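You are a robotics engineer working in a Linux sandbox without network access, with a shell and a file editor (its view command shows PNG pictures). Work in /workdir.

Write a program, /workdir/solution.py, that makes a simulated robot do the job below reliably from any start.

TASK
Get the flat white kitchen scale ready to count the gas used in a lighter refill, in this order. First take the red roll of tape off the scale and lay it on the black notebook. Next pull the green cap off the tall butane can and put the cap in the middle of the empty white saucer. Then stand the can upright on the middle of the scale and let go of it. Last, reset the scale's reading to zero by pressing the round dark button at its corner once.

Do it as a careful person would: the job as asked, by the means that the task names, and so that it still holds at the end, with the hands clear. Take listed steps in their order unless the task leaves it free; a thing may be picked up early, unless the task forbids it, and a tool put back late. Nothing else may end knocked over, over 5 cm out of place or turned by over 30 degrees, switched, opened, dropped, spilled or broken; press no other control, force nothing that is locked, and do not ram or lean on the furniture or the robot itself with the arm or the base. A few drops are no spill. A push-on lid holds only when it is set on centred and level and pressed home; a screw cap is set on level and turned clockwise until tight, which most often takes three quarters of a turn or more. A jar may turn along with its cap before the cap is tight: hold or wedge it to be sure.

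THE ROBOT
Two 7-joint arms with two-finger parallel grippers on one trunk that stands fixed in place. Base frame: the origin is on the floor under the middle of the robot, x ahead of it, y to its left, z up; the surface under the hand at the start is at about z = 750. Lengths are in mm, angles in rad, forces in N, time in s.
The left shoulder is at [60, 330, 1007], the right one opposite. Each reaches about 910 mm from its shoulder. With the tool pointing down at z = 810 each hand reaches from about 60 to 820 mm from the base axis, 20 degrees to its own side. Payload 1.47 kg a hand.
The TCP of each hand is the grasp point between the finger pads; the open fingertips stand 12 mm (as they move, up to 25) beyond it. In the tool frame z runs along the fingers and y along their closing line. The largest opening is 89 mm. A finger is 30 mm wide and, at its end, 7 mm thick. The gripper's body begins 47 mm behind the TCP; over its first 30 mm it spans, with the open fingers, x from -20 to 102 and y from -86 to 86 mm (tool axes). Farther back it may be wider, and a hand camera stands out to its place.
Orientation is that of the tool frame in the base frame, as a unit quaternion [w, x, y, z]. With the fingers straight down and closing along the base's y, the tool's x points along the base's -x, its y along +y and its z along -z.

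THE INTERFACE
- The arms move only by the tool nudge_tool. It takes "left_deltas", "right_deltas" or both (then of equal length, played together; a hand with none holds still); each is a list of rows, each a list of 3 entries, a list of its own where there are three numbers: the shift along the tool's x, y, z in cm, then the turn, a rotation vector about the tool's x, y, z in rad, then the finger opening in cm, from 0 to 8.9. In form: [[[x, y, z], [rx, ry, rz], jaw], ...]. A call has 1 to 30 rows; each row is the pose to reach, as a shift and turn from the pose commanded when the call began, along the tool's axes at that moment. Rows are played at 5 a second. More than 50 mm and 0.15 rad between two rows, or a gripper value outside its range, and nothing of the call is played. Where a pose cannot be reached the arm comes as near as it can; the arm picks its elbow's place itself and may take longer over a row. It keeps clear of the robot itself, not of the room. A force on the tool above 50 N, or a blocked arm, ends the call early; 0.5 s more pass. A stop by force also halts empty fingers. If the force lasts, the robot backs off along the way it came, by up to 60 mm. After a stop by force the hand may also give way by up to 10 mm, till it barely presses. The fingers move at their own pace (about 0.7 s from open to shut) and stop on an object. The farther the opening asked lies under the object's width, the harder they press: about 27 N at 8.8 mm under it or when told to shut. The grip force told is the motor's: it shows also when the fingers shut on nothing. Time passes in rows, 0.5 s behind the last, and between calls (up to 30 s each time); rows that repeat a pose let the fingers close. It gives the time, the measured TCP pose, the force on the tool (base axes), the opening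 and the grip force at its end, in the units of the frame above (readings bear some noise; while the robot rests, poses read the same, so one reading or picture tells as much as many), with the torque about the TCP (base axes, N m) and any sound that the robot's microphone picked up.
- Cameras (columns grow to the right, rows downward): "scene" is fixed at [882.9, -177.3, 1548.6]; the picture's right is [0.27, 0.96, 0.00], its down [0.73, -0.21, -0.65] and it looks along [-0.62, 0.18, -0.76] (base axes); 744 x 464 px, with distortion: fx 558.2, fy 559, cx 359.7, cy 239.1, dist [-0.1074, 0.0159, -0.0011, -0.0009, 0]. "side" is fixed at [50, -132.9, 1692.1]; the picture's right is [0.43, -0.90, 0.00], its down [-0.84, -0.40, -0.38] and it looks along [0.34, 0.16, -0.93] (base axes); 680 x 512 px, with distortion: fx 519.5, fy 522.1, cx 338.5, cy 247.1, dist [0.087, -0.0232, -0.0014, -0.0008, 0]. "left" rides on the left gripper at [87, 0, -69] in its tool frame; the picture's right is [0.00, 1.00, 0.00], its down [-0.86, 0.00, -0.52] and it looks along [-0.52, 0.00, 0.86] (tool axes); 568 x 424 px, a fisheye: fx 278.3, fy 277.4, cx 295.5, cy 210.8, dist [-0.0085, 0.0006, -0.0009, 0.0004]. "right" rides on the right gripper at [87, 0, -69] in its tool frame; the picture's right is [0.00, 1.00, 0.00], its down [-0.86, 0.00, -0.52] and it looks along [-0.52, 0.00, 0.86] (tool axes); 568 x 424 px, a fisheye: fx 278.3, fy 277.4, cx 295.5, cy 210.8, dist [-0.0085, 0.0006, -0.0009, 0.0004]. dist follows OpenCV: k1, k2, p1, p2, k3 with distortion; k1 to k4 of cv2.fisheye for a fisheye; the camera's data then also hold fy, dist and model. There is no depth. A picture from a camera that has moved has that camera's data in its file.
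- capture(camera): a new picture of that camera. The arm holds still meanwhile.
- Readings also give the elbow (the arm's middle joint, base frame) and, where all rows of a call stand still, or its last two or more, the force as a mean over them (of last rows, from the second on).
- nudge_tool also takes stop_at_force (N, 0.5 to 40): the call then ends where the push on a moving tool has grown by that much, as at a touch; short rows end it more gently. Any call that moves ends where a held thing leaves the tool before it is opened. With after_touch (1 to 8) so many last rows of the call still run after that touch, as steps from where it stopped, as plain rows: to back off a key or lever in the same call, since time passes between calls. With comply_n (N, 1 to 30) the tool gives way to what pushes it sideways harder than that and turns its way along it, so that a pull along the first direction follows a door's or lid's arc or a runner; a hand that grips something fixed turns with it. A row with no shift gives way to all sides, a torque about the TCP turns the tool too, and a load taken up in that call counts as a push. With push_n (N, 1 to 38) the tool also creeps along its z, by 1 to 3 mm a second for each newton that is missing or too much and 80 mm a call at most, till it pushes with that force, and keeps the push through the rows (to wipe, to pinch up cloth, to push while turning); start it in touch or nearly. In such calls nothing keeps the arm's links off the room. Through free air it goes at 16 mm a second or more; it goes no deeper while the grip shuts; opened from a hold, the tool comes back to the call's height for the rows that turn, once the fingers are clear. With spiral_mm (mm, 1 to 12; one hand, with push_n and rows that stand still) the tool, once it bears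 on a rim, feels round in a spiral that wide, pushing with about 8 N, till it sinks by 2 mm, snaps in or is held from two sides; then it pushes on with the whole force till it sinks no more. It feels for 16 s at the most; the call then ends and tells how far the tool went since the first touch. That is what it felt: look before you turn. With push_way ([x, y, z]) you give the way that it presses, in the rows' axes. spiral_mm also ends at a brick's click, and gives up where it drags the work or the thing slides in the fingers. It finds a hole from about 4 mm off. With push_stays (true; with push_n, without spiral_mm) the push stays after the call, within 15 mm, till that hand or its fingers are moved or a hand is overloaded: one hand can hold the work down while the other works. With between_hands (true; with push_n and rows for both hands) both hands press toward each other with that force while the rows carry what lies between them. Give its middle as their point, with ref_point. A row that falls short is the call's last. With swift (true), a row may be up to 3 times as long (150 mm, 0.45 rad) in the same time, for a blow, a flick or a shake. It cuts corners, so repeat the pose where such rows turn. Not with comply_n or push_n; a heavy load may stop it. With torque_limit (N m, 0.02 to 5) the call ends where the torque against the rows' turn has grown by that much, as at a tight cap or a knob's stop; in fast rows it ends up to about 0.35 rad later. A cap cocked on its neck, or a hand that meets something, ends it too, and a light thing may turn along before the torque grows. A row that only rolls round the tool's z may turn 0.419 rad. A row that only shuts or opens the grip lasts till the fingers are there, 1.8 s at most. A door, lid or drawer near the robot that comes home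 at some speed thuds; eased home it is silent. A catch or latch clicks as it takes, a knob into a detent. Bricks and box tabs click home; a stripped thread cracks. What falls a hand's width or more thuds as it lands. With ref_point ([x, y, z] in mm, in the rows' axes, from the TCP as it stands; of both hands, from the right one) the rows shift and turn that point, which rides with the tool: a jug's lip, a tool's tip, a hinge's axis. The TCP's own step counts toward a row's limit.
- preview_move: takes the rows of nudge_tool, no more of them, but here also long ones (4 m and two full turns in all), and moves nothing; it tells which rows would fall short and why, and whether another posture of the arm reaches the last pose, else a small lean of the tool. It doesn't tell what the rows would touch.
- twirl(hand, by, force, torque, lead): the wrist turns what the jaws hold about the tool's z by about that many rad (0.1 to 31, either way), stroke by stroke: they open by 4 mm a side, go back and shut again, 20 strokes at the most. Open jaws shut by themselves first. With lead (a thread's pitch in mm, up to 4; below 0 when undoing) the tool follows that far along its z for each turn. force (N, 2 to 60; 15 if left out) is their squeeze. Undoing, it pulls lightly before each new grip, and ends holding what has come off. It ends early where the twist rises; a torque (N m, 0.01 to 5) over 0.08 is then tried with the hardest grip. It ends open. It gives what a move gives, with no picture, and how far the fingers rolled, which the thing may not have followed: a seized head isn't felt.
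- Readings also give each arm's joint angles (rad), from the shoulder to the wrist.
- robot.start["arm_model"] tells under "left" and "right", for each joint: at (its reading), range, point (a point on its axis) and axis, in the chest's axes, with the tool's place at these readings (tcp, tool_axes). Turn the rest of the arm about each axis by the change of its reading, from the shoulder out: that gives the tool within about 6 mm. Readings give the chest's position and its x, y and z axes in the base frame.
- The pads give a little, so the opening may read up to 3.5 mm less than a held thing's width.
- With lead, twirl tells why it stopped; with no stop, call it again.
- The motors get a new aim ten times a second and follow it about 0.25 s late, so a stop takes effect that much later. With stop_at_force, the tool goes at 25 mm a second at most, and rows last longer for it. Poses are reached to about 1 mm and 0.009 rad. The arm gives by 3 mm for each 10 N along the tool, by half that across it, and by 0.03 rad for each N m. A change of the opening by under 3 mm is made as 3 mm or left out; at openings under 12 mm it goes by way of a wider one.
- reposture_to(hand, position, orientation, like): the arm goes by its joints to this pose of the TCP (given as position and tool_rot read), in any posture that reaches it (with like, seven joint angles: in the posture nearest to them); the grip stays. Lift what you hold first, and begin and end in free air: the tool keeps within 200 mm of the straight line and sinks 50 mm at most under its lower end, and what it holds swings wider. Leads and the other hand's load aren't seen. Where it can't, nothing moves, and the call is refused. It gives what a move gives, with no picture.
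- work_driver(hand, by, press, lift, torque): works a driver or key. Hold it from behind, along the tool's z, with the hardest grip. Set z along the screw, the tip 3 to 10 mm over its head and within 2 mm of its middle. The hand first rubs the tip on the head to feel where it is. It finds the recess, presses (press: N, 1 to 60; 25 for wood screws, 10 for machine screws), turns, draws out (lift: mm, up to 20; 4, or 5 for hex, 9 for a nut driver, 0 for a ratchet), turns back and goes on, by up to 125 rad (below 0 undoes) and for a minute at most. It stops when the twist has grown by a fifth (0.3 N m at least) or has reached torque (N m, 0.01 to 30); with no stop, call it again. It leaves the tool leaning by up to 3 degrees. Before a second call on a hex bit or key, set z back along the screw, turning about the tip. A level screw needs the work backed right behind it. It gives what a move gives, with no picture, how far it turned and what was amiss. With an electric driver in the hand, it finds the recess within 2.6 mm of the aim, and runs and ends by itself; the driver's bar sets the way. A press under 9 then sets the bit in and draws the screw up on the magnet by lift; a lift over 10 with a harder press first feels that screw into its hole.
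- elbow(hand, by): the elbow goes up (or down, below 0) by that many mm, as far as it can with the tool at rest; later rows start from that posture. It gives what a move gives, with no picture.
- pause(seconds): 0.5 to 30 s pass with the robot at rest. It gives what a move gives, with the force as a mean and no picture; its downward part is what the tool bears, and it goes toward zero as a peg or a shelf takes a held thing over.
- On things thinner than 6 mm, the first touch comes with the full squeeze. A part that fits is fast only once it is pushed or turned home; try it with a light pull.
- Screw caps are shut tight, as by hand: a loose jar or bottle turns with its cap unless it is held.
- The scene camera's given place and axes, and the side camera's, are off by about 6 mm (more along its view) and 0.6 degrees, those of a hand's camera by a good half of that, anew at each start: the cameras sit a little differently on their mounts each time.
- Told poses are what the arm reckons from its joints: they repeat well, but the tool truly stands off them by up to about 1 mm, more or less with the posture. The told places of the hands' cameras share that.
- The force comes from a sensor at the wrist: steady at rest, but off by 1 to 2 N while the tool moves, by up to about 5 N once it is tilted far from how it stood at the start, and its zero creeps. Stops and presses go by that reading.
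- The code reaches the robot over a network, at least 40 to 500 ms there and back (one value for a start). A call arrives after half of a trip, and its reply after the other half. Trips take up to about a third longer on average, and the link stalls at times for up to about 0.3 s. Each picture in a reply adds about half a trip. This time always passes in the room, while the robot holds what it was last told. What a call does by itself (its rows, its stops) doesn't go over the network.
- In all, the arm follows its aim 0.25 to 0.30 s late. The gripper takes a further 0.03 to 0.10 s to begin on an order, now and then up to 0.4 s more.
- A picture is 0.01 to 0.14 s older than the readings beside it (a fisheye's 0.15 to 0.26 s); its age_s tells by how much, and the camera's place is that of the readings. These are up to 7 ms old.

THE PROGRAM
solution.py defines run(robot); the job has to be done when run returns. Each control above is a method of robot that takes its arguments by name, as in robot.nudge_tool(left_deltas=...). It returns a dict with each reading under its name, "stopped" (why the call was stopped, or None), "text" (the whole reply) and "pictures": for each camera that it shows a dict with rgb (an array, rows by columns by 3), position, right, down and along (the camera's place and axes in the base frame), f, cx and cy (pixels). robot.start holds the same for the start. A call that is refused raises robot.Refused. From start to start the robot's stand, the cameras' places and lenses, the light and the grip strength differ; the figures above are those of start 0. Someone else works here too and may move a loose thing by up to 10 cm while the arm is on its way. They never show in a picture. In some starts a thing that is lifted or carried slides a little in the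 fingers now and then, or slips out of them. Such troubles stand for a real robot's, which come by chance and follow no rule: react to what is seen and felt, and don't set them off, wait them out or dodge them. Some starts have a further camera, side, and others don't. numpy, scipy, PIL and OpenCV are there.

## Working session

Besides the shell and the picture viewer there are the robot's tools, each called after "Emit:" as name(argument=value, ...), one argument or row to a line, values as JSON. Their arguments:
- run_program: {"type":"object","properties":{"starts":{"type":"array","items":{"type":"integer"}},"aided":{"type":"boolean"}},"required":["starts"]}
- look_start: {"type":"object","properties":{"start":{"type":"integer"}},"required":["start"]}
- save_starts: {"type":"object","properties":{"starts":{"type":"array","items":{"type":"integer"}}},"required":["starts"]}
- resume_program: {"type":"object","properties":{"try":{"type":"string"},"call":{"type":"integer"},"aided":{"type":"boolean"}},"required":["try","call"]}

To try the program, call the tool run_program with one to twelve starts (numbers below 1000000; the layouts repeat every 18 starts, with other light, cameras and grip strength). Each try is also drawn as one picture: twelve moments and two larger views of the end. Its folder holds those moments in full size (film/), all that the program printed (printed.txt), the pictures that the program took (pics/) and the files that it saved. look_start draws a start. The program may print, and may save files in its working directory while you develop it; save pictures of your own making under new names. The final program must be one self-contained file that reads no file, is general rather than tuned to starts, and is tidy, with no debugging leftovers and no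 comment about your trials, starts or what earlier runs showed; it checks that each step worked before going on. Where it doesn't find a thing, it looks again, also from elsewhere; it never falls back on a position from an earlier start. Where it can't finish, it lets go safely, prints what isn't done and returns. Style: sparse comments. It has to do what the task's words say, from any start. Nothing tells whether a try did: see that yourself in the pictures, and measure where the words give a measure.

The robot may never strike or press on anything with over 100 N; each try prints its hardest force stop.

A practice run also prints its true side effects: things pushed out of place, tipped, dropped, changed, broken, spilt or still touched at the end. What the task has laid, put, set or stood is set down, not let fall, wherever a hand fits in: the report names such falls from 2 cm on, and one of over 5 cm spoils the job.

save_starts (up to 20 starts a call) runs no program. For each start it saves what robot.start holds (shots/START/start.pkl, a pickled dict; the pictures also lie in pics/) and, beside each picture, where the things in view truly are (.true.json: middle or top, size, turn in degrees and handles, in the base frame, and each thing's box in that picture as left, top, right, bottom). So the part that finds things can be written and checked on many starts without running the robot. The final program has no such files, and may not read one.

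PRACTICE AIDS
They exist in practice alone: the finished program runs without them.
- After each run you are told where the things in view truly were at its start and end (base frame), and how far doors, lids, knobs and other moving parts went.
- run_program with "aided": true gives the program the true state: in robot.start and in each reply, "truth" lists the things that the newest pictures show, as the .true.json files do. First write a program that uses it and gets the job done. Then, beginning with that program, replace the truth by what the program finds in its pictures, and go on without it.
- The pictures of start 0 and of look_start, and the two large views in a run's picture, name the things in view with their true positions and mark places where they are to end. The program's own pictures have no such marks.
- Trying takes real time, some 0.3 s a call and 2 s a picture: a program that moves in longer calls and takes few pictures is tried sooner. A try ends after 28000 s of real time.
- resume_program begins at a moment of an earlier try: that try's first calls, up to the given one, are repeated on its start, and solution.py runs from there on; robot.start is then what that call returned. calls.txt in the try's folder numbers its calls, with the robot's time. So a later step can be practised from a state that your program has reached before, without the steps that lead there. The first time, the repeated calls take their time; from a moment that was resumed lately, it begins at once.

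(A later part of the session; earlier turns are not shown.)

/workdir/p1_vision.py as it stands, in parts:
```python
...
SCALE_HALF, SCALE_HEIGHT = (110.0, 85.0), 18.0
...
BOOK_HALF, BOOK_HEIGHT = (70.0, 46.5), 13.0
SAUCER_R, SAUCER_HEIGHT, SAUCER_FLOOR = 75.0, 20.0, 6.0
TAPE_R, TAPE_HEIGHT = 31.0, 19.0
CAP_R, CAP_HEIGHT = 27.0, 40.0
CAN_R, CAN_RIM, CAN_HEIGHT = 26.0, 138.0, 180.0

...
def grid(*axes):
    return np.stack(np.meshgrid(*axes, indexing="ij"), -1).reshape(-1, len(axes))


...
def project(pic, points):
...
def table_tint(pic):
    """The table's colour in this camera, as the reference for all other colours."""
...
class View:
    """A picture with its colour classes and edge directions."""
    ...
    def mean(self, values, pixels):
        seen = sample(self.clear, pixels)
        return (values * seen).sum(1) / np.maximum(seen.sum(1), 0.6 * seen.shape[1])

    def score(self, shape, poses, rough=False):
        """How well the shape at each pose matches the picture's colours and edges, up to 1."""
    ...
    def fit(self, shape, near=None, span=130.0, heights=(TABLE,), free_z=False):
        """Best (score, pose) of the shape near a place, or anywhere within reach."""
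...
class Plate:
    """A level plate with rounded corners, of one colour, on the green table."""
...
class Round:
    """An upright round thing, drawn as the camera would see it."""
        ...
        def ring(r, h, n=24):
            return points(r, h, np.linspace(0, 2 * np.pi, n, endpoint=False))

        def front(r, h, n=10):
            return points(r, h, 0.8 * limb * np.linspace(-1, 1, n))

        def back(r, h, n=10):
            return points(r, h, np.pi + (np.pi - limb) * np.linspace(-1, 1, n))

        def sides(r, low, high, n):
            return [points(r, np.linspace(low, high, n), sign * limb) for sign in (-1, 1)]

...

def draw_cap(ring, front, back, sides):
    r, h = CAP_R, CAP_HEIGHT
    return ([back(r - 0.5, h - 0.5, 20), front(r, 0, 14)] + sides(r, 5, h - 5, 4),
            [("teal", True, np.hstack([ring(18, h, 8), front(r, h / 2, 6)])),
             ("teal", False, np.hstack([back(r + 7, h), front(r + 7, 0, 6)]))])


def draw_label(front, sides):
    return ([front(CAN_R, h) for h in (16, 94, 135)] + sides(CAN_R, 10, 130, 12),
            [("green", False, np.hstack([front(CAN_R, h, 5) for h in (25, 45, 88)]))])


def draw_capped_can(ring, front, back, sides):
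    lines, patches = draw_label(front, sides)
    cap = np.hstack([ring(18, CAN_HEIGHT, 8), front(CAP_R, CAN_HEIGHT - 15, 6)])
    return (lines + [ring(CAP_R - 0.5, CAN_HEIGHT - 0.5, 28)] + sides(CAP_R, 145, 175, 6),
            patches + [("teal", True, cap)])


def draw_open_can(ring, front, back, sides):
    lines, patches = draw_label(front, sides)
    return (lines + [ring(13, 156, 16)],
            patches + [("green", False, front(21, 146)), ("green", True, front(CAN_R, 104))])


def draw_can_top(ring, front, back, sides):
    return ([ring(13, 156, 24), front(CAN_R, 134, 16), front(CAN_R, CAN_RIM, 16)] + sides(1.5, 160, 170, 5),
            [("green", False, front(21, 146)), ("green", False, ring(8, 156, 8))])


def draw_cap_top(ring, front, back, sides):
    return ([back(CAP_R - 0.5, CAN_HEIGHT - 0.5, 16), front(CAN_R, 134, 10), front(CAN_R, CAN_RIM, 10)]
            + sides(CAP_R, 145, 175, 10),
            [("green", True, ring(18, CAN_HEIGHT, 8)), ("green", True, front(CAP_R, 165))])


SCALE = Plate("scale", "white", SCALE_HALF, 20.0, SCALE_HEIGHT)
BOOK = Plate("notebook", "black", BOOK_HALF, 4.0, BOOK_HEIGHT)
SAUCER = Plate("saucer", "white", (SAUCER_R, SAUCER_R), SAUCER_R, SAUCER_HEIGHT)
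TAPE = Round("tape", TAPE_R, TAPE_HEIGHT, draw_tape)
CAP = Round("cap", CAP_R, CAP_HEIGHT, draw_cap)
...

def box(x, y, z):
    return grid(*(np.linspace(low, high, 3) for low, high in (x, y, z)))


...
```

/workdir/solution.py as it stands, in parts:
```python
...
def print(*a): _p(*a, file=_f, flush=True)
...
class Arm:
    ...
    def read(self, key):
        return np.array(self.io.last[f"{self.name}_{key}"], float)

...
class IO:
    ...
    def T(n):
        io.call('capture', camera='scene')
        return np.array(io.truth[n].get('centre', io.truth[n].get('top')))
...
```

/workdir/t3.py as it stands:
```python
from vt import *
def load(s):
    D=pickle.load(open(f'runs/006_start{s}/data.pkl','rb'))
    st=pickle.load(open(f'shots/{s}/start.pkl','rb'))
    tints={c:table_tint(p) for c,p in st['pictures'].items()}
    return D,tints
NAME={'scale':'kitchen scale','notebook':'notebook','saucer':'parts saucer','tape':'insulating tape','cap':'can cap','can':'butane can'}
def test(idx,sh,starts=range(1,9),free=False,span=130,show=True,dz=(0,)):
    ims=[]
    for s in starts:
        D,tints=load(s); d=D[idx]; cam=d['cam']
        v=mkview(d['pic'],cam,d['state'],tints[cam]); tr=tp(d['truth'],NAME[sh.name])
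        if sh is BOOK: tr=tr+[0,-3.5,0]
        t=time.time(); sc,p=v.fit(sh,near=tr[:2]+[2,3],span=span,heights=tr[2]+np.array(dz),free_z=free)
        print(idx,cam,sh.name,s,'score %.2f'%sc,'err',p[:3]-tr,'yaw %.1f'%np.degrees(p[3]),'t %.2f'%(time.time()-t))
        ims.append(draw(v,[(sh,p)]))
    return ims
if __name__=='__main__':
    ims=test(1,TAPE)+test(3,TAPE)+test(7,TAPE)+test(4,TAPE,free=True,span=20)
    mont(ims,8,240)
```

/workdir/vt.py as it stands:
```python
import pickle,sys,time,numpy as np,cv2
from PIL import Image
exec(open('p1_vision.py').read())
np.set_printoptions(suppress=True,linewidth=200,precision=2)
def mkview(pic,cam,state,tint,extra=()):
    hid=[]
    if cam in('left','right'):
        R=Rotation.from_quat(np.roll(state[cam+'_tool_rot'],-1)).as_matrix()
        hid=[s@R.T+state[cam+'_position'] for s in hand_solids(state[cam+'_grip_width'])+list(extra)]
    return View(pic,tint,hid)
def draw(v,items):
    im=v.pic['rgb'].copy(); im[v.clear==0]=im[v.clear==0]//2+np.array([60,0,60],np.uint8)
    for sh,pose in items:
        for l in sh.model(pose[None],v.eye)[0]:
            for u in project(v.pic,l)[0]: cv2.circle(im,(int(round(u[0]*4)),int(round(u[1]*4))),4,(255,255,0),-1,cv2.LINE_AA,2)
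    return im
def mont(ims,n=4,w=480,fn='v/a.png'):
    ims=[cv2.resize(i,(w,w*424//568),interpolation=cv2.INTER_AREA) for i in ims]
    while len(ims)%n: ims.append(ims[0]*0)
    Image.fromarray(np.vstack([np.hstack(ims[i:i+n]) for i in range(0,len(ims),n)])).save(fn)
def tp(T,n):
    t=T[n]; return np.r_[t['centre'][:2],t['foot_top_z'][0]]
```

View /workdir/v/a.png

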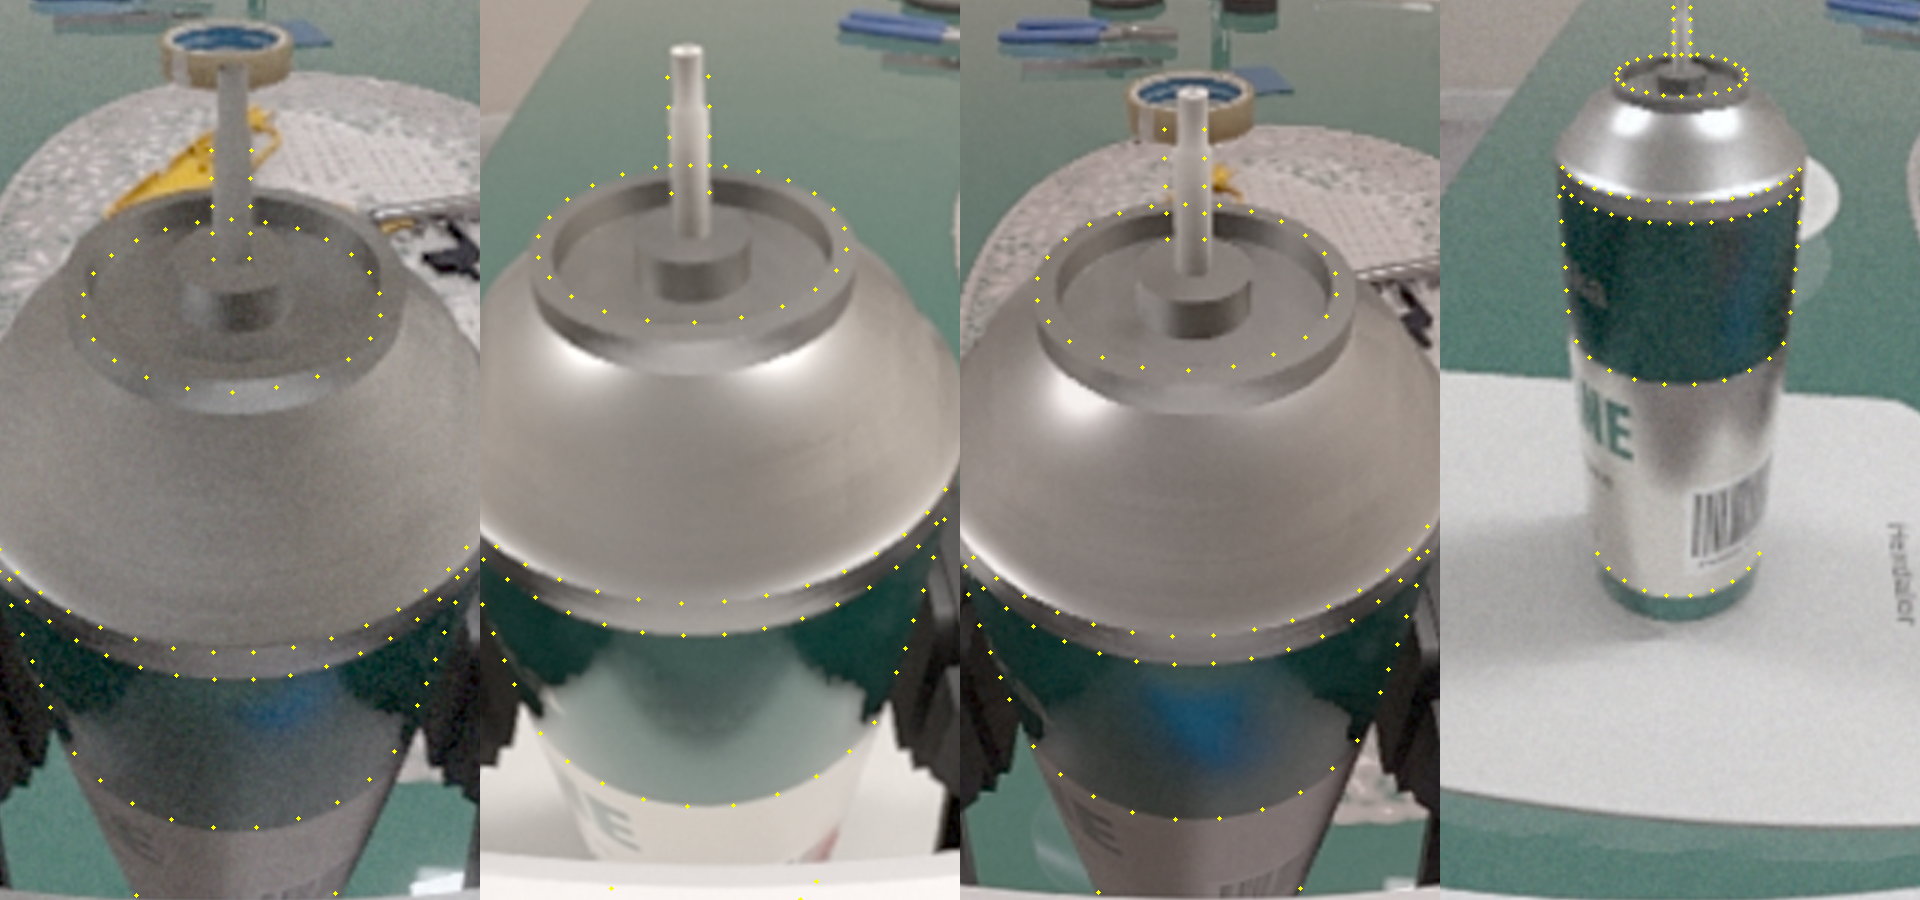

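```bash
cd /workdir && python - <<'E'
s=open('p1_vision.py').read()
a=s.index("def draw_cap(");b=s.index("def box(")
s=s[:a]+'''def draw_cap(ring, front, back, sides):
    r, h = CAP_R, CAP_HEIGHT
    return ([back(r - 1.2, h, 20), front(r, 0, 14)] + sides(r, 5, h - 5, 4),
            [("teal", True, np.hstack([ring(18, h, 8), front(r, h / 2, 6)])),
             ("teal", False, np.hstack([back(r + 7, h), front(r + 7, 0, 6)]))])


def can_drawing(capped, whole):
    """The can with or without its cap; if not whole, only what shows above the fingers."""
    def draw(ring, front, back, sides):
        lines = [front(CAN_R, h, 12) for h in (*CAN_LABEL[not whole:], CAN_RIM - 4.3, CAN_RIM)]
        lines += sides(CAN_R, 10 if whole else 100, 130, 12 if whole else 4)
        label = np.hstack([front(CAN_R, h, 5) for h in (28, 45, 90)])
        patches = [("green", False, label)] * whole
        if capped:
            top = CAN_RIM + CAP_HEIGHT
            lines += [ring(CAP_R - 1.4, top, 28)] + sides(CAP_R, CAN_RIM + 3, top - 5, 6)
            patches += [("teal", True, ring(18, top, 8)), ("green", True, front(CAP_R, top - 10, 6))]
        else:
            lines += [back(14, 156, 12), front(14, 152.5, 10)] + sides(1.7, 160, 168, 3)
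            patches += [("green", False, front(21, 147)), ("green", False, ring(8, 156, 8))]
        return lines, patches
    return draw


def draw_button(ring, front, back, sides):
    return ([back(BUTTON_R, BUTTON_HEIGHT, 12), front(BUTTON_R, 0, 12)],
            [("white", True, ring(BUTTON_R + 7, 0, 12))])


SCALE = Plate("scale", "white", SCALE_HALF, 20.0, SCALE_HEIGHT)
BOOK = Plate("notebook", "black", BOOK_HALF, 4.0, BOOK_HEIGHT)
SAUCER = Plate("saucer", "white", (SAUCER_R, SAUCER_R), SAUCER_R, SAUCER_HEIGHT)
TAPE = Round("tape", TAPE_R, TAPE_HEIGHT, draw_tape)
CAP = Round("cap", CAP_R, CAP_HEIGHT, draw_cap)
KEY = Round("button", BUTTON_R, BUTTON_HEIGHT, draw_button)
CAPPED_CAN, OPEN_CAN, CAPPED_TOP, OPEN_TOP = (Round("can", CAN_R, CAN_RIM, can_drawing(capped, whole))
                                              for whole in (True, False) for capped in (True, False))


'''+s[b:]
s=s.replace("CAP_R, CAP_HEIGHT = 27.0, 40.0","CAP_R, CAP_HEIGHT = 25.8, 40.0").replace("CAN_R, CAN_RIM, CAN_HEIGHT = 26.0, 138.0, 180.0","CAN_R, CAN_LABEL, CAN_RIM = 26.0, (19.0, 96.5), 140.0\nBUTTON_R, BUTTON_HEIGHT = 9.0, 3.0")
open('p1_vision.py','w').write(s)
E
cat > t5.py <<'E'
from t3 import *
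NAME['button']='kitchen scale tare button'
def T2(idx,sh,truthshape=None,free=False,span=130,dz=(0,),extra=(),starts=range(1,9),ims=None):
    R=[]
    for s in starts:
        D,tints=load(s); d=D[idx]; cam=d['cam']
        v=mkview(d['pic'],cam,d['state'],tints[cam],extra); t=d['truth'][NAME[sh.name]]
        tr=tp(d['truth'],NAME[sh.name]) if sh is not KEY else np.r_[t.get('centre',t.get('top'))[:2],768]
        if sh is BOOK: tr=tr+[0,-3.5,0]
        sc,p=v.fit(sh,near=tr[:2]+[2,3],span=span,heights=tr[2]+np.array(dz),free_z=free)
        R.append([sc,*(p[:3]-tr)])
        if ims is not None: ims.append(draw(v,[(sh,p)]))
    R=np.array(R); print(idx,cam,sh.name,'scores',R[:,0],'\n    ex',R[:,1].round(1),'ey',R[:,2].round(1),'ez',R[:,3].round(1) if free else '')
if __name__=='__main__':
    ims=[]
    for i in (9,11,12,14): T2(i,CAPPED_CAN,free=True,dz=(-4,0,4))
    for i in (15,16,21): T2(i,CAPPED_TOP,free=True,span=12,dz=np.arange(-36,10,3))
    for i in (16,): T2(i,OPEN_TOP,free=True,span=12,dz=np.arange(-36,10,3))
    for i in (32,38,39): T2(i,OPEN_TOP,free=True,span=12,dz=np.arange(-36,10,3))
    for i in (32,38): T2(i,CAPPED_TOP,free=True,span=12,dz=np.arange(-36,10,3))
    for i in (18,19): T2(i,CAPPED_CAN,free=True,span=30,dz=(-4,0,4))
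    for i in (18,19,20): T2(i,CAP,free=True,span=30,dz=(-4,0,4))
    T2(40,OPEN_CAN)
    T2(6,BOOK,extra=[box((-32,32),(-32,32),(2,25))],ims=ims)
    T2(7,BOOK)
    for i in (1,3): T2(i,SCALE)
    for i in (34,35): T2(i,SAUCER,extra=[box((-27,27),(-27,27),(-13,29))],ims=ims)
    T2(36,SAUCER)
    for i in (31,34,35): T2(i,CAP,free=True,span=12,dz=(-8,-4,0,4,8),ims=ims if i==35 else None)
    T2(36,CAP,ims=ims)
    for i in (42,43,44): T2(i,KEY,span=20,ims=ims if i==43 else None)
    for i in (42,43): T2(i,SCALE)
    mont(ims,8,240)
E
python t5.py
```

```text
9 left can scores [0.66 0.64 0.6  0.67 0.6  0.67 0.64 0.66] 
    ex [ 1.6 -1.6 -3.2 -4.9 -1.1  0.1 -0.2  2.7] ey [-1.8 -5.9 -2.7 -3.8  3.1 -3.6  2.2 -7.5] ez [-3.5 -9.1 -0.1  6.7 -1.5 -1.4 -4.4 -3.5]
11 right can scores [0.72 0.73 0.72 0.75 0.72 0.71 0.74 0.72] 
    ex [-1.  -1.6  1.4 -1.4 -1.2 -1.1 -2.5 -1.9] ey [ 1.6  3.9  5.8  1.5  3.7 -1.2  3.4  6. ] ez [ 0.2  0.1 -2.4 -4.4 -2.4 -0.2  1.9 -6.9]
12 right can scores [0.56 0.55 0.56 0.57 0.58 0.55 0.58 0.6 ] 
    ex [-0.5 -2.3  1.  -2.1 -0.7 -0.7 -1.4 -1.9] ey [3.  5.3 5.6 2.1 5.5 0.9 5.3 4.5] ez [-4.6 -2.9 -2.2 -4.  -5.8 -3.8 -1.5 -5.4]
14 right can scores [0.54 0.54 0.61 0.66 0.62 0.61 0.55 0.68] 
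    ex [ 0.2 -2.6  0.7 -2.1 -1.2 -1.7 -0.5 -1.4] ey [ 3.6  8.9  4.1  0.7  1.6 -2.1  5.   4. ] ez [-5.3 -5.7 -1.5 -3.1 -0.2  1.3 -2.7 -4.9]
15 right can scores [0.61 0.52 0.65 0.7  0.69 0.61 0.56 0.72] 
    ex [-0.4 -2.3  0.6 -1.8 -1.1 -2.1 -1.6 -1.3] ey [-1.   4.7  3.1  0.1  0.6 -3.5  1.4  2.6] ez [  1.1  -5.9  -1.6  -2.5  -1.    1.6 -34.8  -4.8]
16 right can scores [0.65 0.65 0.66 0.72 0.7  0.48 0.62 0.71] 
    ex [-0.4 -1.1  0.6 -1.3 -1.2  0.1 -2.  -1.3] ey [-1.3  2.4  3.8  0.3  0.7  0.8  1.8  2.8] ez [  1.4   2.6  -1.7  -2.9  -1.  -11.1   3.   -4.8]
21 right can scores [0.4  0.45 0.49 0.43 0.47 0.44 0.45 0.43] 
    ex [-1.3 -1.3  1.1 -1.4 -0.7  1.8 -1.5 -1.6] ey [ 1.1  1.6  3.2 -0.2  1.   0.3  2.2  2.2] ez [-44.3   2.8 -39.5  -2.4 -44.3 -52.3 -37.6 -41.1]
16 right can scores [0.24 0.35 0.24 0.24 0.25 0.23 0.31 0.23] 
    ex [-0.1 -0.7 -8.9 -0.4 -1.3 -1.6 -5.1 -1.4] ey [ -1.2   1.6 -10.1   3.    4.3  -3.3  -3.8   3.6] ez [-37.7 -63.9 -25.4 -56.  -54.2 -37.  -53.9  -6.3]
32 right can scores [0.68 0.7  0.71 0.66 0.69 0.7  0.73 0.66] 
    ex [-0.8 -1.5  0.8 -1.6 -1.2 -1.8 -1.9 -1.4] ey [-1.1  2.1  3.6  0.5  0.4 -2.4  1.9  3.9] ez [ 1.2  2.2 -2.1 -3.4 -0.9  1.1  2.8 -4.9]
38 right can scores [0.68 0.74 0.7  0.7  0.71 0.7  0.75 0.68] 
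    ex [-0.  -1.5  0.9 -1.6 -0.9 -2.  -1.9 -0.3] ey [-0.6  2.   4.2  1.   1.7 -2.   3.   4.4] ez [ 0.8  2.6 -2.1 -2.9 -1.   1.4  3.1 -4.4]
39 right can scores [0.67 0.73 0.69 0.72 0.69 0.72 0.73 0.6 ] 
    ex [ 1.3 -1.7 -0.4 -1.9 -1.8 -0.9 -1.7 -7.9] ey [-0.6  1.8  3.9  1.1  0.4 -3.2  1.6  3.1] ez [ 1.1  3.  -1.4 -3.  -1.5  0.8  3.1 -5.4]
32 right can scores [0.24 0.27 0.26 0.24 0.28 0.24 0.23 0.25] 
    ex [-0.5 -1.5  1.3 -2.8 -0.7 -1.6 -2.3 -1.8] ey [-1.4  5.5  3.8 -1.4  1.1 -2.4  0.2  3.9] ez [-41.1 -50.4 -44.8 -37.  -45.4 -42.1 -30.9 -47.7]
38 right can scores [0.26 0.27 0.27 0.28 0.26 0.24 0.27 0.33] 
    ex [ 0.  -1.6  0.9 -1.9 -0.2 -2.  -1.6 -0.2] ey [-1.9  0.8  4.6  0.2  2.1 -2.   2.8  3.7] ez [-34.1 -34.3 -42.5 -44.3 -44.5 -39.  -39.4 -46. ]
18 left can scores [0.63 0.64 0.64 0.62 0.62 0.64 0.64 0.63] 
    ex [-1.3 -6.1 -1.5 -0.2  2.5 -3.5  2.9 -6.3] ey [-5.6  0.3  2.4  5.6  0.2  0.3 -0.8  1.3] ez [-4.3 -7.3  0.5 10.   0.7  0.8 -0.7 -0.6]
19 left can scores [0.52 0.56 0.6  0.51 0.56 0.58 0.52 0.55] 
    ex [-1.9 -5.3 -0.9 -0.6  2.2 -2.9  3.6 -6.2] ey [-2.8  2.3  3.1  5.2  0.6  0.5  1.2  0.5] ez [-0.7 -6.5  1.6  8.5  0.5  1.5  1.7 -0.1]
18 left cap scores [0.71 0.71 0.7  0.69 0.73 0.74 0.71 0.69] 
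    ex [-0.6 -6.1 -1.6 -0.2  3.2 -3.6  3.7 -6.4] ey [-3.4  2.   4.9  7.2  2.3  3.1  1.8  2.6] ez [-4.  -8.1  0.3  9.6  0.3 -0.1  0.5 -1.8]
19 left cap scores [0.64 0.66 0.7  0.66 0.69 0.7  0.64 0.68] 
    ex [-1.3 -5.3  0.4 -0.5  3.  -2.8  4.5 -5.7] ey [-0.2  4.   4.9  7.8  2.9  3.8  3.9  3.7] ez [-0.9 -7.2  0.9  7.8  0.3  0.9  1.6 -0.3]
20 left cap scores [0.58 0.6  0.57 0.53 0.56 0.58 0.56 0.58] 
    ex [-0.6 -4.8 -0.5 -0.2  3.1 -2.7  4.9 -5.4] ey [0.3 4.4 5.3 7.5 3.7 4.  3.8 3.9] ez [-1.4 -6.9  0.7  7.9  0.2  0.7  1.1 -1.3]
40 right can scores [0.62 0.62 0.64 0.57 0.66 0.64 0.6  0.59] 
    ex [ 0.  -2.4  0.6 -1.  -1.4 -0.4 -2.  -2.4] ey [ 3.4  5.6  2.6 -3.6  0.   0.4  9.  -1.6] ez 
6 right notebook scores [0.56 0.54 0.49 0.45 0.53 0.5  0.53 0.45] 
    ex [ -1.   -3.6   1.  -23.    0.   -1.4  -4.6   3.4] ey [-1.  -1.   1.6 23.6 -0.6 -1.   0.4  0. ] ez 
7 right notebook scores [0.78 0.79 0.75 0.81 0.81 0.75 0.79 0.79] 
    ex [-2.  -3.   0.6  0.4  0.  -1.4 -5.4  4.6] ey [-2.4 -2.  -0.6  0.  -2.6  0.  -0.6 -2.6] ez 
1 right scale scores [0.87 0.66 0.63 0.7  0.71 0.92 0.67 0.63] 
    ex [-1.6 -6.  -2.8  2.4  2.  -0.4 -6.4  1.6] ey [-1.4 -5.   1.  -1.8 -3.4  0.  -2.4 -4.6] ez 
3 right scale scores [0.8  0.7  0.69 0.69 0.69 0.77 0.7  0.66] 
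    ex [-2.4 -6.6 -4.  -1.  -1.6  2.  -7.  -1. ] ey [-3.  -5.  -4.6  1.6 -4.  -0.6 -2.4 -5. ] ez 
34 left saucer scores [0.91 0.71 0.94 0.71 0.95 0.95 0.94 0.93] 
    ex [-1.6 -5.  -1.  -0.6  4.  -3.4  3.6 -5.6] ey [0.4 2.6 3.4 6.  1.6 2.4 1.  1.6] ez 
35 left saucer scores [0.7  0.58 0.91 0.59 0.91 0.92 0.83 0.83] 
    ex [-0.6 -2.4  0.  -4.4  3.  -3.   4.  -5. ] ey [-3.4  1.6  2.6  2.   1.   1.   0.6  0.6] ez 
36 left saucer scores [0.86 0.66 0.93 0.68 0.95 0.95 0.92 0.9 ] 
    ex [-2.  -4.  -1.  -0.4  3.6 -3.4  3.4 -5.6] ey [-2.2  2.4  3.6  4.8  1.4  2.   1.   2. ] ez 
31 left cap scores [0.44 0.54 0.52 0.41 0.47 0.48 0.48 0.48] 
    ex [-1.2 -5.2 -0.9 -0.1  2.2 -3.4  4.4 -6. ] ey [-3.6  1.3  2.1 12.1  0.7  1.2  1.6  0.7] ez [-4.  -8.8 -1.4  9.6 -1.7 -0.8 -0.9 -2.9]
34 left cap scores [0.62 0.61 0.67 0.55 0.62 0.59 0.61 0.59] 
    ex [-1.2 -5.1 -1.5 -1.7  2.5 -3.5  3.4 -6.2] ey [-3.4  1.4  3.1  4.6  0.6  0.7  0.5  0.9] ez [-3.4 -7.3 -1.9  6.4 -1.3 -0.5 -2.2 -2.3]
35 left cap scores [0.59 0.56 0.66 0.54 0.61 0.63 0.57 0.57] 
    ex [-1.  -5.1 -1.3 -0.4  1.8 -3.   3.6 -5.4] ey [-2.8  1.5  3.4  4.4  1.2  1.   1.6  0.8] ez [-3.3 -7.5 -0.8  6.4 -1.7 -0.7 -1.1 -2.2]
36 left cap scores [0.7  0.62 0.73 0.7  0.72 0.72 0.7  0.7 ] 
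    ex [-2.  -5.4 -0.6 -2.4  3.  -3.2  3.4 -5.6] ey [-1.4  4.6  4.   3.   1.4  2.   1.4  2.6] ez 
42 left button scores [0.79 0.79 0.84 0.84 0.82 0.83 0.83 0.82] 
    ex [ 1.4 -2.6 -3.6 -4.  -1.4  0.6 -2.   0. ] ey [-1.4 -5.  -1.6 -4.   4.6 -4.   3.  -7. ] ez 
43 left button scores [0.79 0.75 0.87 0.92 0.86 0.88 0.84 0.77] 
    ex [ 0.4 -4.4 -4.4 -1.4 -1.6  0.6 -2.  -2.6] ey [ 0.4 -4.6 -0.6 -2.6  3.6 -2.   3.  -6. ] ez 
44 left button scores [0.62 0.8  0.75 0.6  0.78 0.55 0.78 0.76] 
    ex [ 0.  -5.  -4.   1.  -1.4  1.  -2.  -3.4] ey [ 0.  -4.6 -0.6 -2.4  3.4 -2.   3.4 -6. ] ez 
42 left scale scores [0.82 0.72 0.84 0.81 0.83 0.85 0.8  0.87] 
    ex [ 0.4 -3.  -4.4 -5.4 -1.6  0.  -2.4  1. ] ey [-2.4 -6.  -1.6 -3.   4.4 -4.   3.  -7. ] ez 
43 left scale scores [0.7  0.7  0.8  0.71 0.74 0.83 0.72 0.77] 
    ex [ 0.  -4.  -4.4 -2.4 -1.6  0.4 -2.   0.4] ey [ -2.8 -10.4  -1.    2.6   4.   -2.    1.6  -6. ] ez 
```

View /workdir/v/a.png

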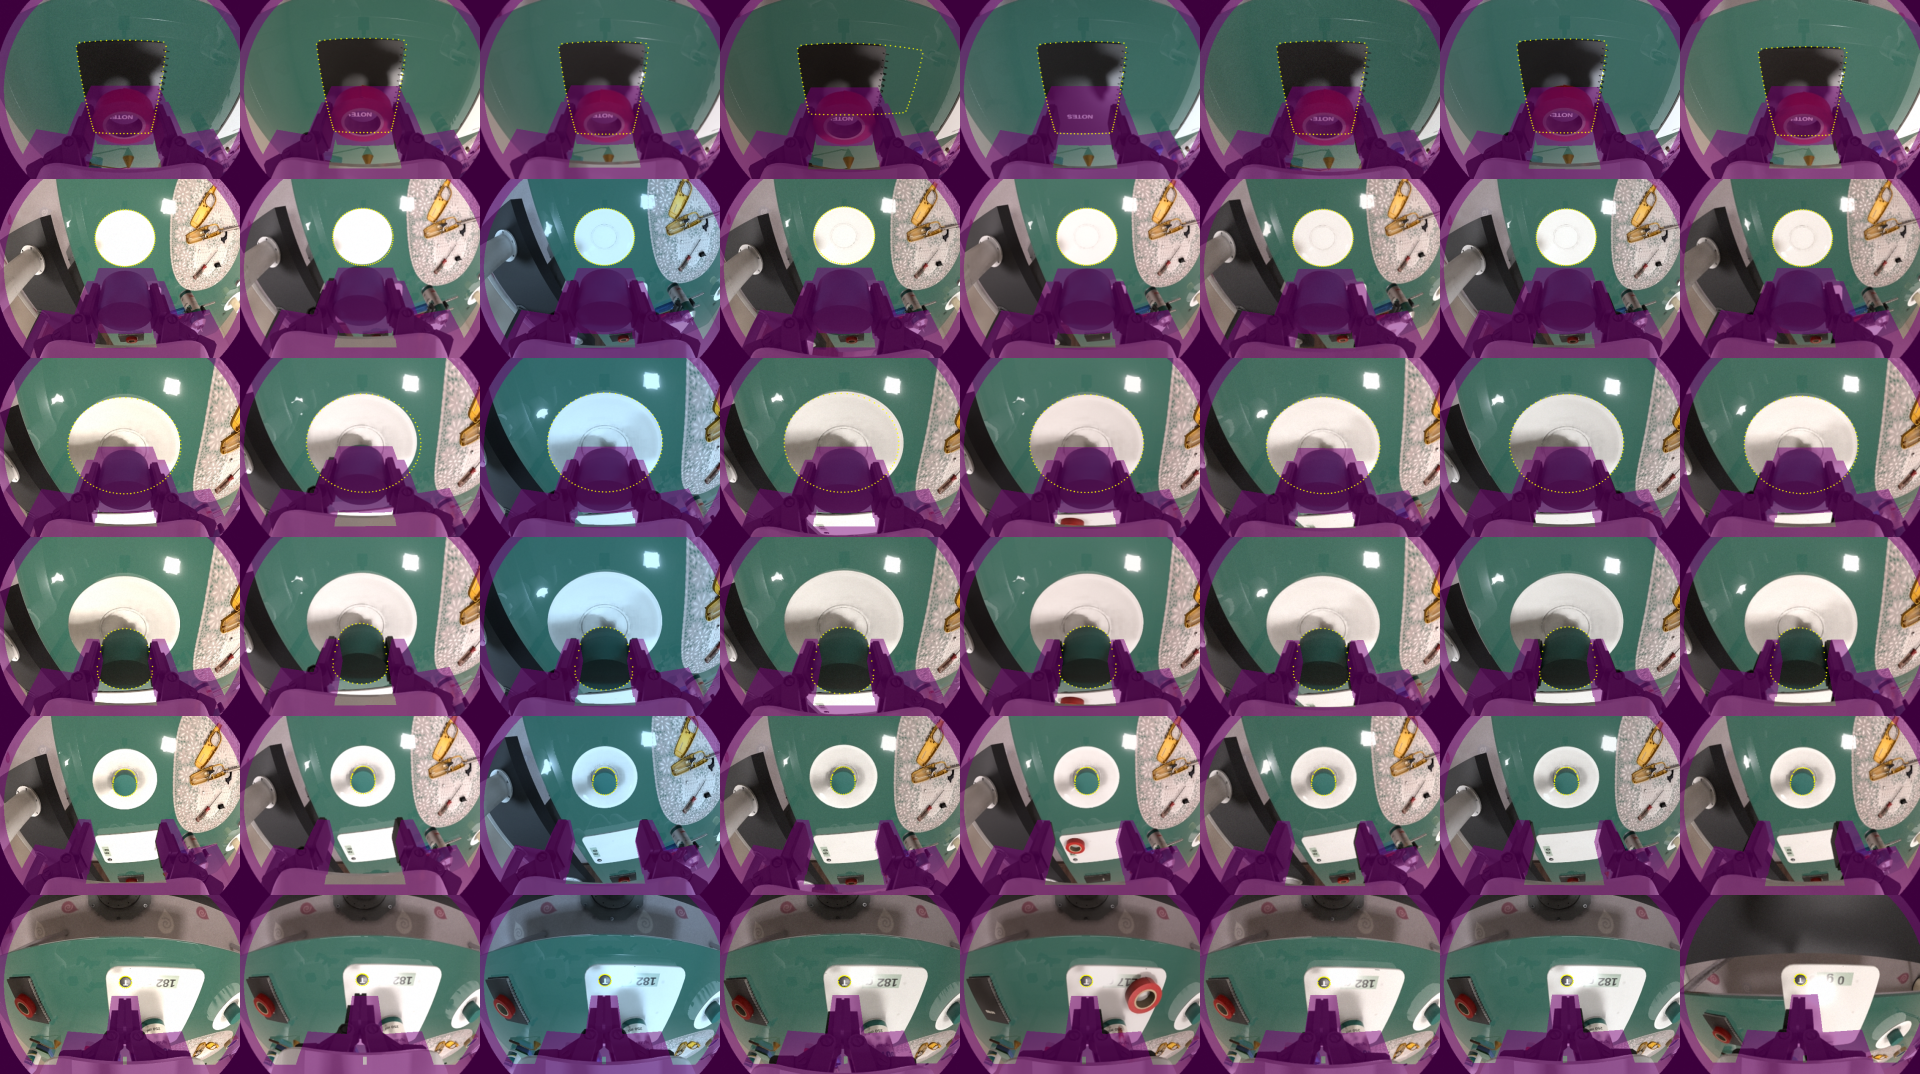

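```bash
cd /workdir && cat > t6.py <<'E'
from t3 import *
ims=[]
for s,i in ((1,0),(1,7),(4,36)):
    D,tints=load(s); d=D[i] if i else None
    if d is None:
        st=pickle.load(open(f'shots/{s}/start.pkl','rb')); pic=st['pictures']['right']
    else: pic=d['pic']
    k=3
    im=cv2.resize(np.clip((pic['rgb']/255.)**0.5*255,0,255).astype(np.uint8),None,fx=k,fy=k,interpolation=cv2.INTER_CUBIC)
    ims.append(im[220*k:420*k,40*k:540*k])
Image.fromarray(np.vstack(ims)).save('v/a.png')
E
python t6.py
```

```text
(no output)
```

View /workdir/v/a.png

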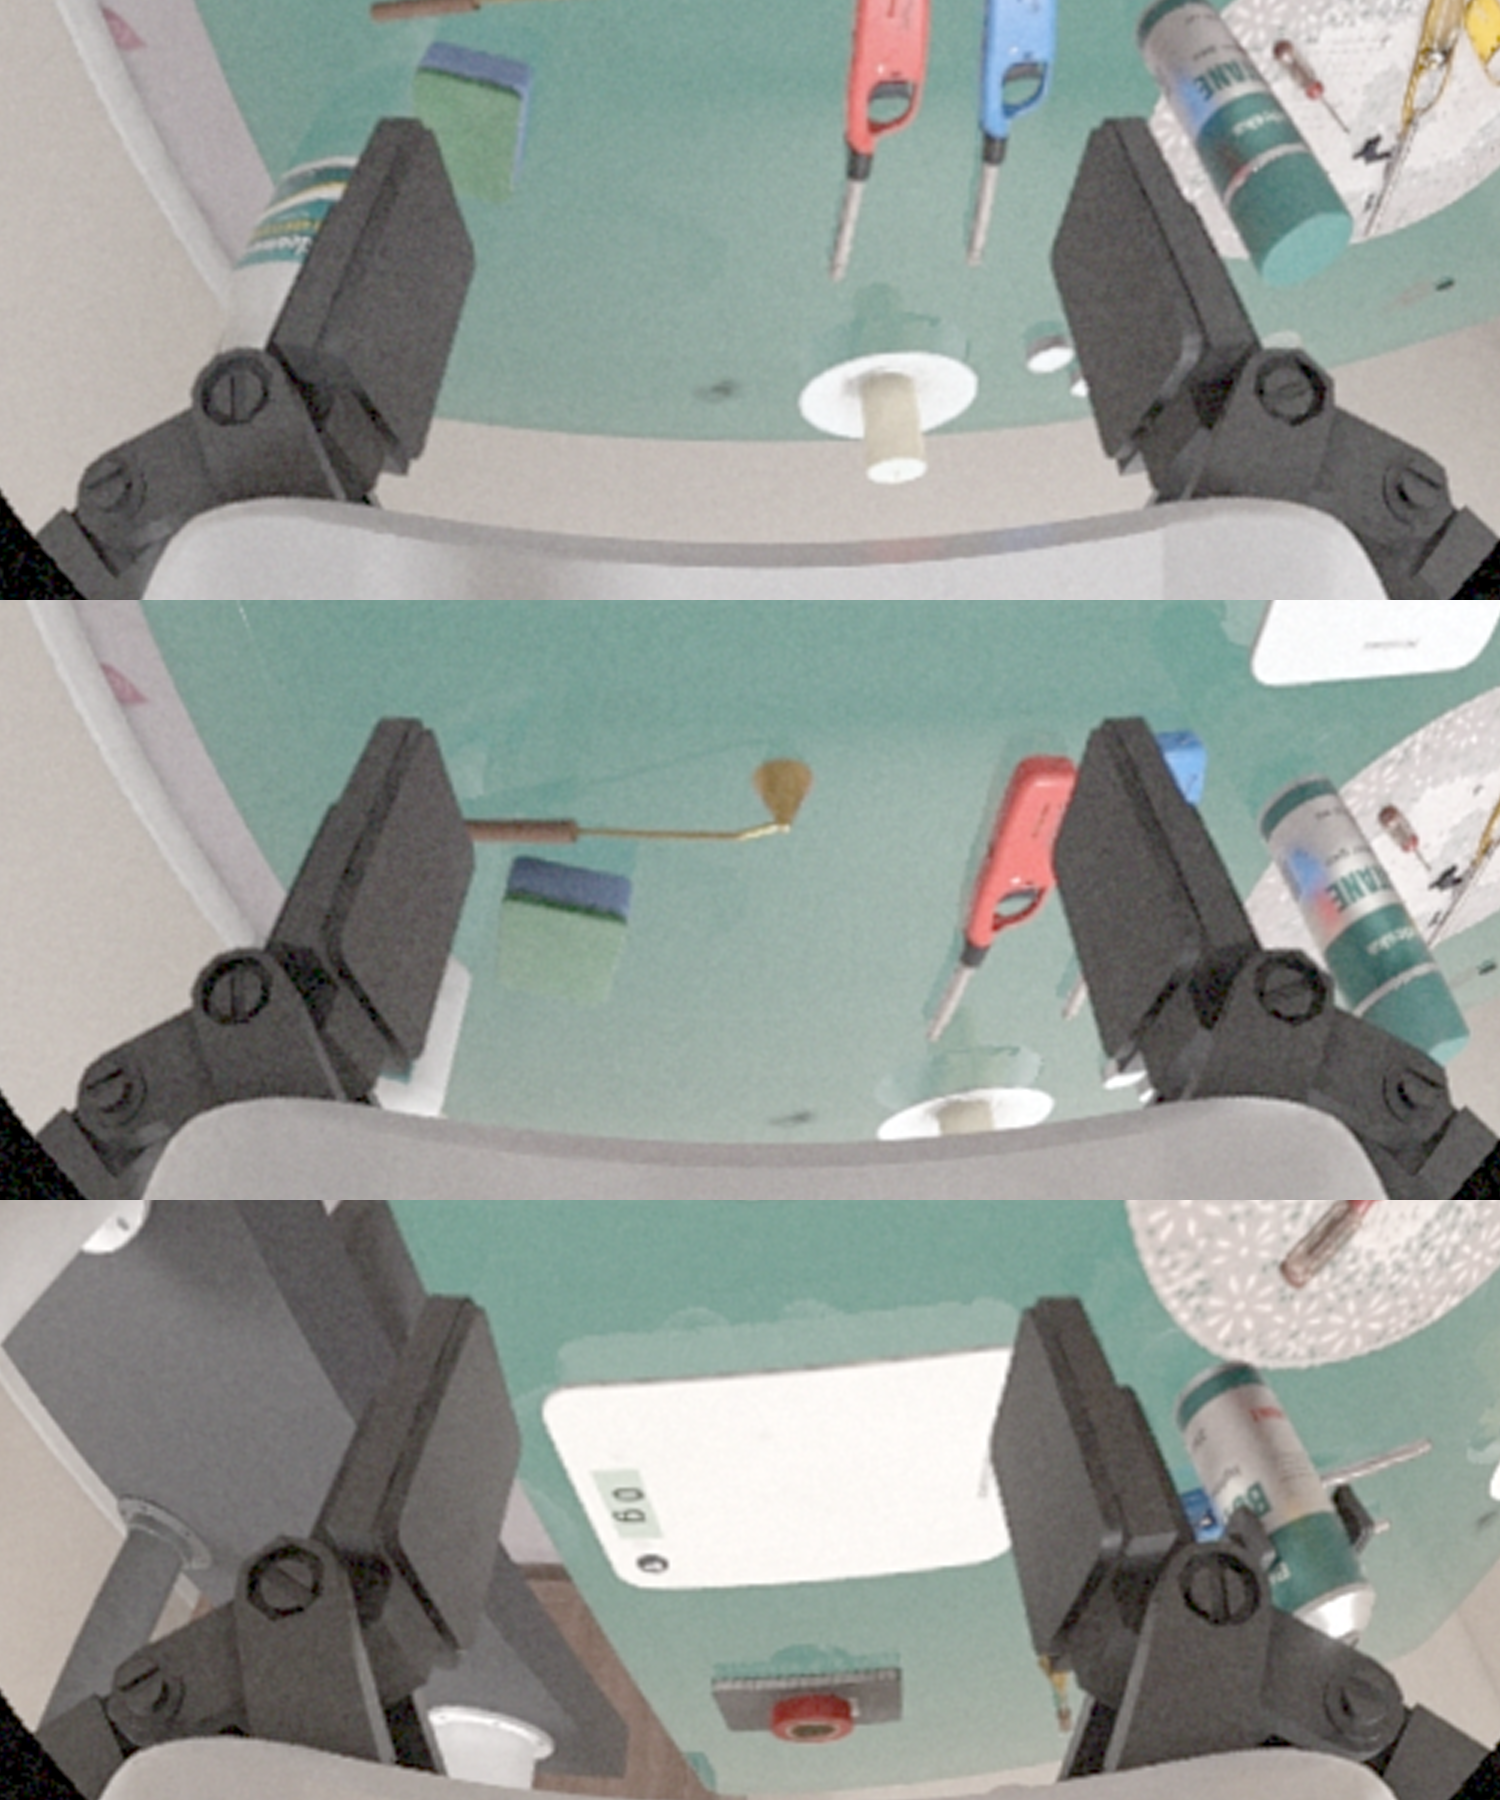

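```bash
cd /workdir && cat > cal3.py <<'E'
from t3 import *
P=dict(xw=14.,xw2=15.,zt=12.,g=0.,t1=7.,t2=8.,xo=14.,xo2=15.,zt2=12.)
class Fingers:
    faint,step,height,yaws=True,2.0,0.0,[0.0]
    def __init__(s,rot,opening): s.rot,s.g=rot,opening/2
    def model(s,poses,eye):
        p=P;g=s.g+p['g']
        segs=[((p['xo'],g+p['t1'],8),(p['xo2'],g+p['t2'],-22),8),((p['xw'],g+1.5,p['zt2']),(p['xw'],g+5.5,p['zt2']),3),((11,g,p['zt']),(-11,g,p['zt']),8),((-p['xw'],g,8),(-p['xw2'],g,-22),8)]
        L=[poses[:,None,:3]+(np.linspace(a,b,n)*[1,sg,1])@s.rot.T for a,b,n in segs for sg in(-1,1)]
        ins=poses[:,None,:3]+grid([-8,8],[-g,g],[-15,5])@s.rot.T
        return L,[('green',False,ins)]
V=[]
for s in range(0,38):
    st=pickle.load(open(f'shots/{s}/start.pkl','rb'))
    for cam in('right','left'):
        pic=st['pictures'][cam]; v=View(pic,table_tint(pic))
        R=Rotation.from_quat(np.roll(st[cam+'_tool_rot'],-1)).as_matrix(); tr=np.r_[st[cam+'_position'],0]
        V.append([v,tr,tr.copy(),Fingers(R,st[cam+'_grip_width']),s,cam,R])
G1=np.c_[grid(*[np.arange(-11,11.1,1.0)]*3),np.zeros(23**3)]
G2=np.c_[grid(*[np.arange(-1,1.1,0.25)]*3),np.zeros(9**3)]
def refit(big):
    for x in V:
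        v=x[0]
        for G,c in (((G1,x[1]),) if big else ())+((G2,None),):
            ps=(x[2] if c is None else c)+G; sc=v.score(x[3],ps); x[2]=ps[sc.argmax()]
def tot(): return np.mean([x[0].score(x[3],x[2][None])[0] for x in V])
for it in range(4):
    refit(it<2); E=np.array([x[6].T@(x[2]-x[1])[:3] for x in V]); print(it,tot(),P,E.mean(0),E.std(0))
    for k in P:
        if k=='g': continue
        best=[]
        v0=P[k]
        for dv in np.arange(-1.5,1.51,0.25):
            P[k]=v0+dv; best.append((tot(),P[k]))
        P[k]=float(round(max(best)[1],2))
print(np.sort([x[0].score(x[3],x[2][None])[0] for x in V]))
for x,e in zip(V,E):
    if 1<=x[4]<=8: print(x[4],x[5],e)
ims=[]
for v,tr,p,SH,*_ in V[2:8]:
    k=3
    im=cv2.resize(np.clip((v.pic['rgb']/255.)**0.6*255,0,255).astype(np.uint8),None,fx=k,fy=k,interpolation=cv2.INTER_CUBIC)
    for l in SH.model(p[None],v.eye)[0]:
        for u in project(v.pic,l)[0]: cv2.circle(im,(int(round((u[0]+.5)*k)),int(round((u[1]+.5)*k))),2,(255,255,0),-1)
    ims.append(np.hstack([im[230*k:400*k,100*k:240*k],im[230*k:400*k,350*k:490*k]]))
Image.fromarray(np.vstack([np.hstack(ims[i:i+2]) for i in (0,2)])).save('v/a.png')
E
time python cal3.py
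```

```text
0 0.77359796 {'xw': 14.0, 'xw2': 15.0, 'zt': 12.0, 'g': 0.0, 't1': 7.0, 't2': 8.0, 'xo': 14.0, 'xo2': 15.0, 'zt2': 12.0} [ 1.45 -0.57 -1.53] [2.48 2.24 3.89]
1 0.8042954 {'xw': 14.5, 'xw2': 15.5, 'zt': 12.0, 'g': 0.0, 't1': 7.5, 't2': 8.0, 'xo': 14.0, 'xo2': 15.0, 'zt2': 11.5} [ 1.42 -0.57 -1.55] [2.46 2.23 3.9 ]
2 0.80960256 {'xw': 14.75, 'xw2': 15.5, 'zt': 12.0, 'g': 0.0, 't1': 7.5, 't2': 8.0, 'xo': 14.0, 'xo2': 15.25, 'zt2': 11.25} [ 1.35 -0.57 -1.54] [2.48 2.22 3.91]
3 0.81275004 {'xw': 15.0, 'xw2': 15.25, 'zt': 12.0, 'g': 0.0, 't1': 7.5, 't2': 8.0, 'xo': 14.0, 'xo2': 15.25, 'zt2': 11.0} [ 1.32 -0.57 -1.54] [2.49 2.23 3.91]
[0.74 0.76 0.76 0.76 0.76 0.77 0.77 0.77 0.77 0.78 0.78 0.78 0.79 0.79 0.79 0.79 0.79 0.79 0.79 0.8  0.8  0.8  0.8  0.8  0.8  0.8  0.8  0.8  0.8  0.8  0.81 0.81 0.81 0.81 0.81 0.81 0.81 0.81 0.81
 0.82 0.82 0.82 0.82 0.82 0.82 0.82 0.82 0.82 0.82 0.82 0.83 0.83 0.83 0.83 0.83 0.83 0.83 0.83 0.83 0.83 0.84 0.84 0.84 0.84 0.84 0.84 0.84 0.85 0.85 0.85 0.85 0.85 0.85 0.86 0.86 0.89]
1 right [ 1.   -1.   -2.25]
1 left [-0.75 -0.25  0.5 ]
2 right [ 2.75 -1.99  0.01]
2 left [ 2.76 -4.25  4.74]
3 right [-1.75 -1.25  3.25]
3 left [ 4.5  -0.25 -2.  ]
4 right [-1.    0.   -0.75]
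4 left [ 5.   -2.24 -8.25]
5 right [-0.5  -1.75  0.25]
5 left [ 2.25  2.75 -2.  ]
6 right [ 1.49 -1.75 -4.  ]
6 left [ 0.75 -2.   -2.25]
7 right [ 4.   -0.75  0.75]
7 left [ 1.24  2.5  -1.01]
8 right [-4.25 -2.    2.01]
8 left [ 0.   -5.25  0.  ]
real	0m34.151s
user	0m32.404s
sys	0m1.655s
```

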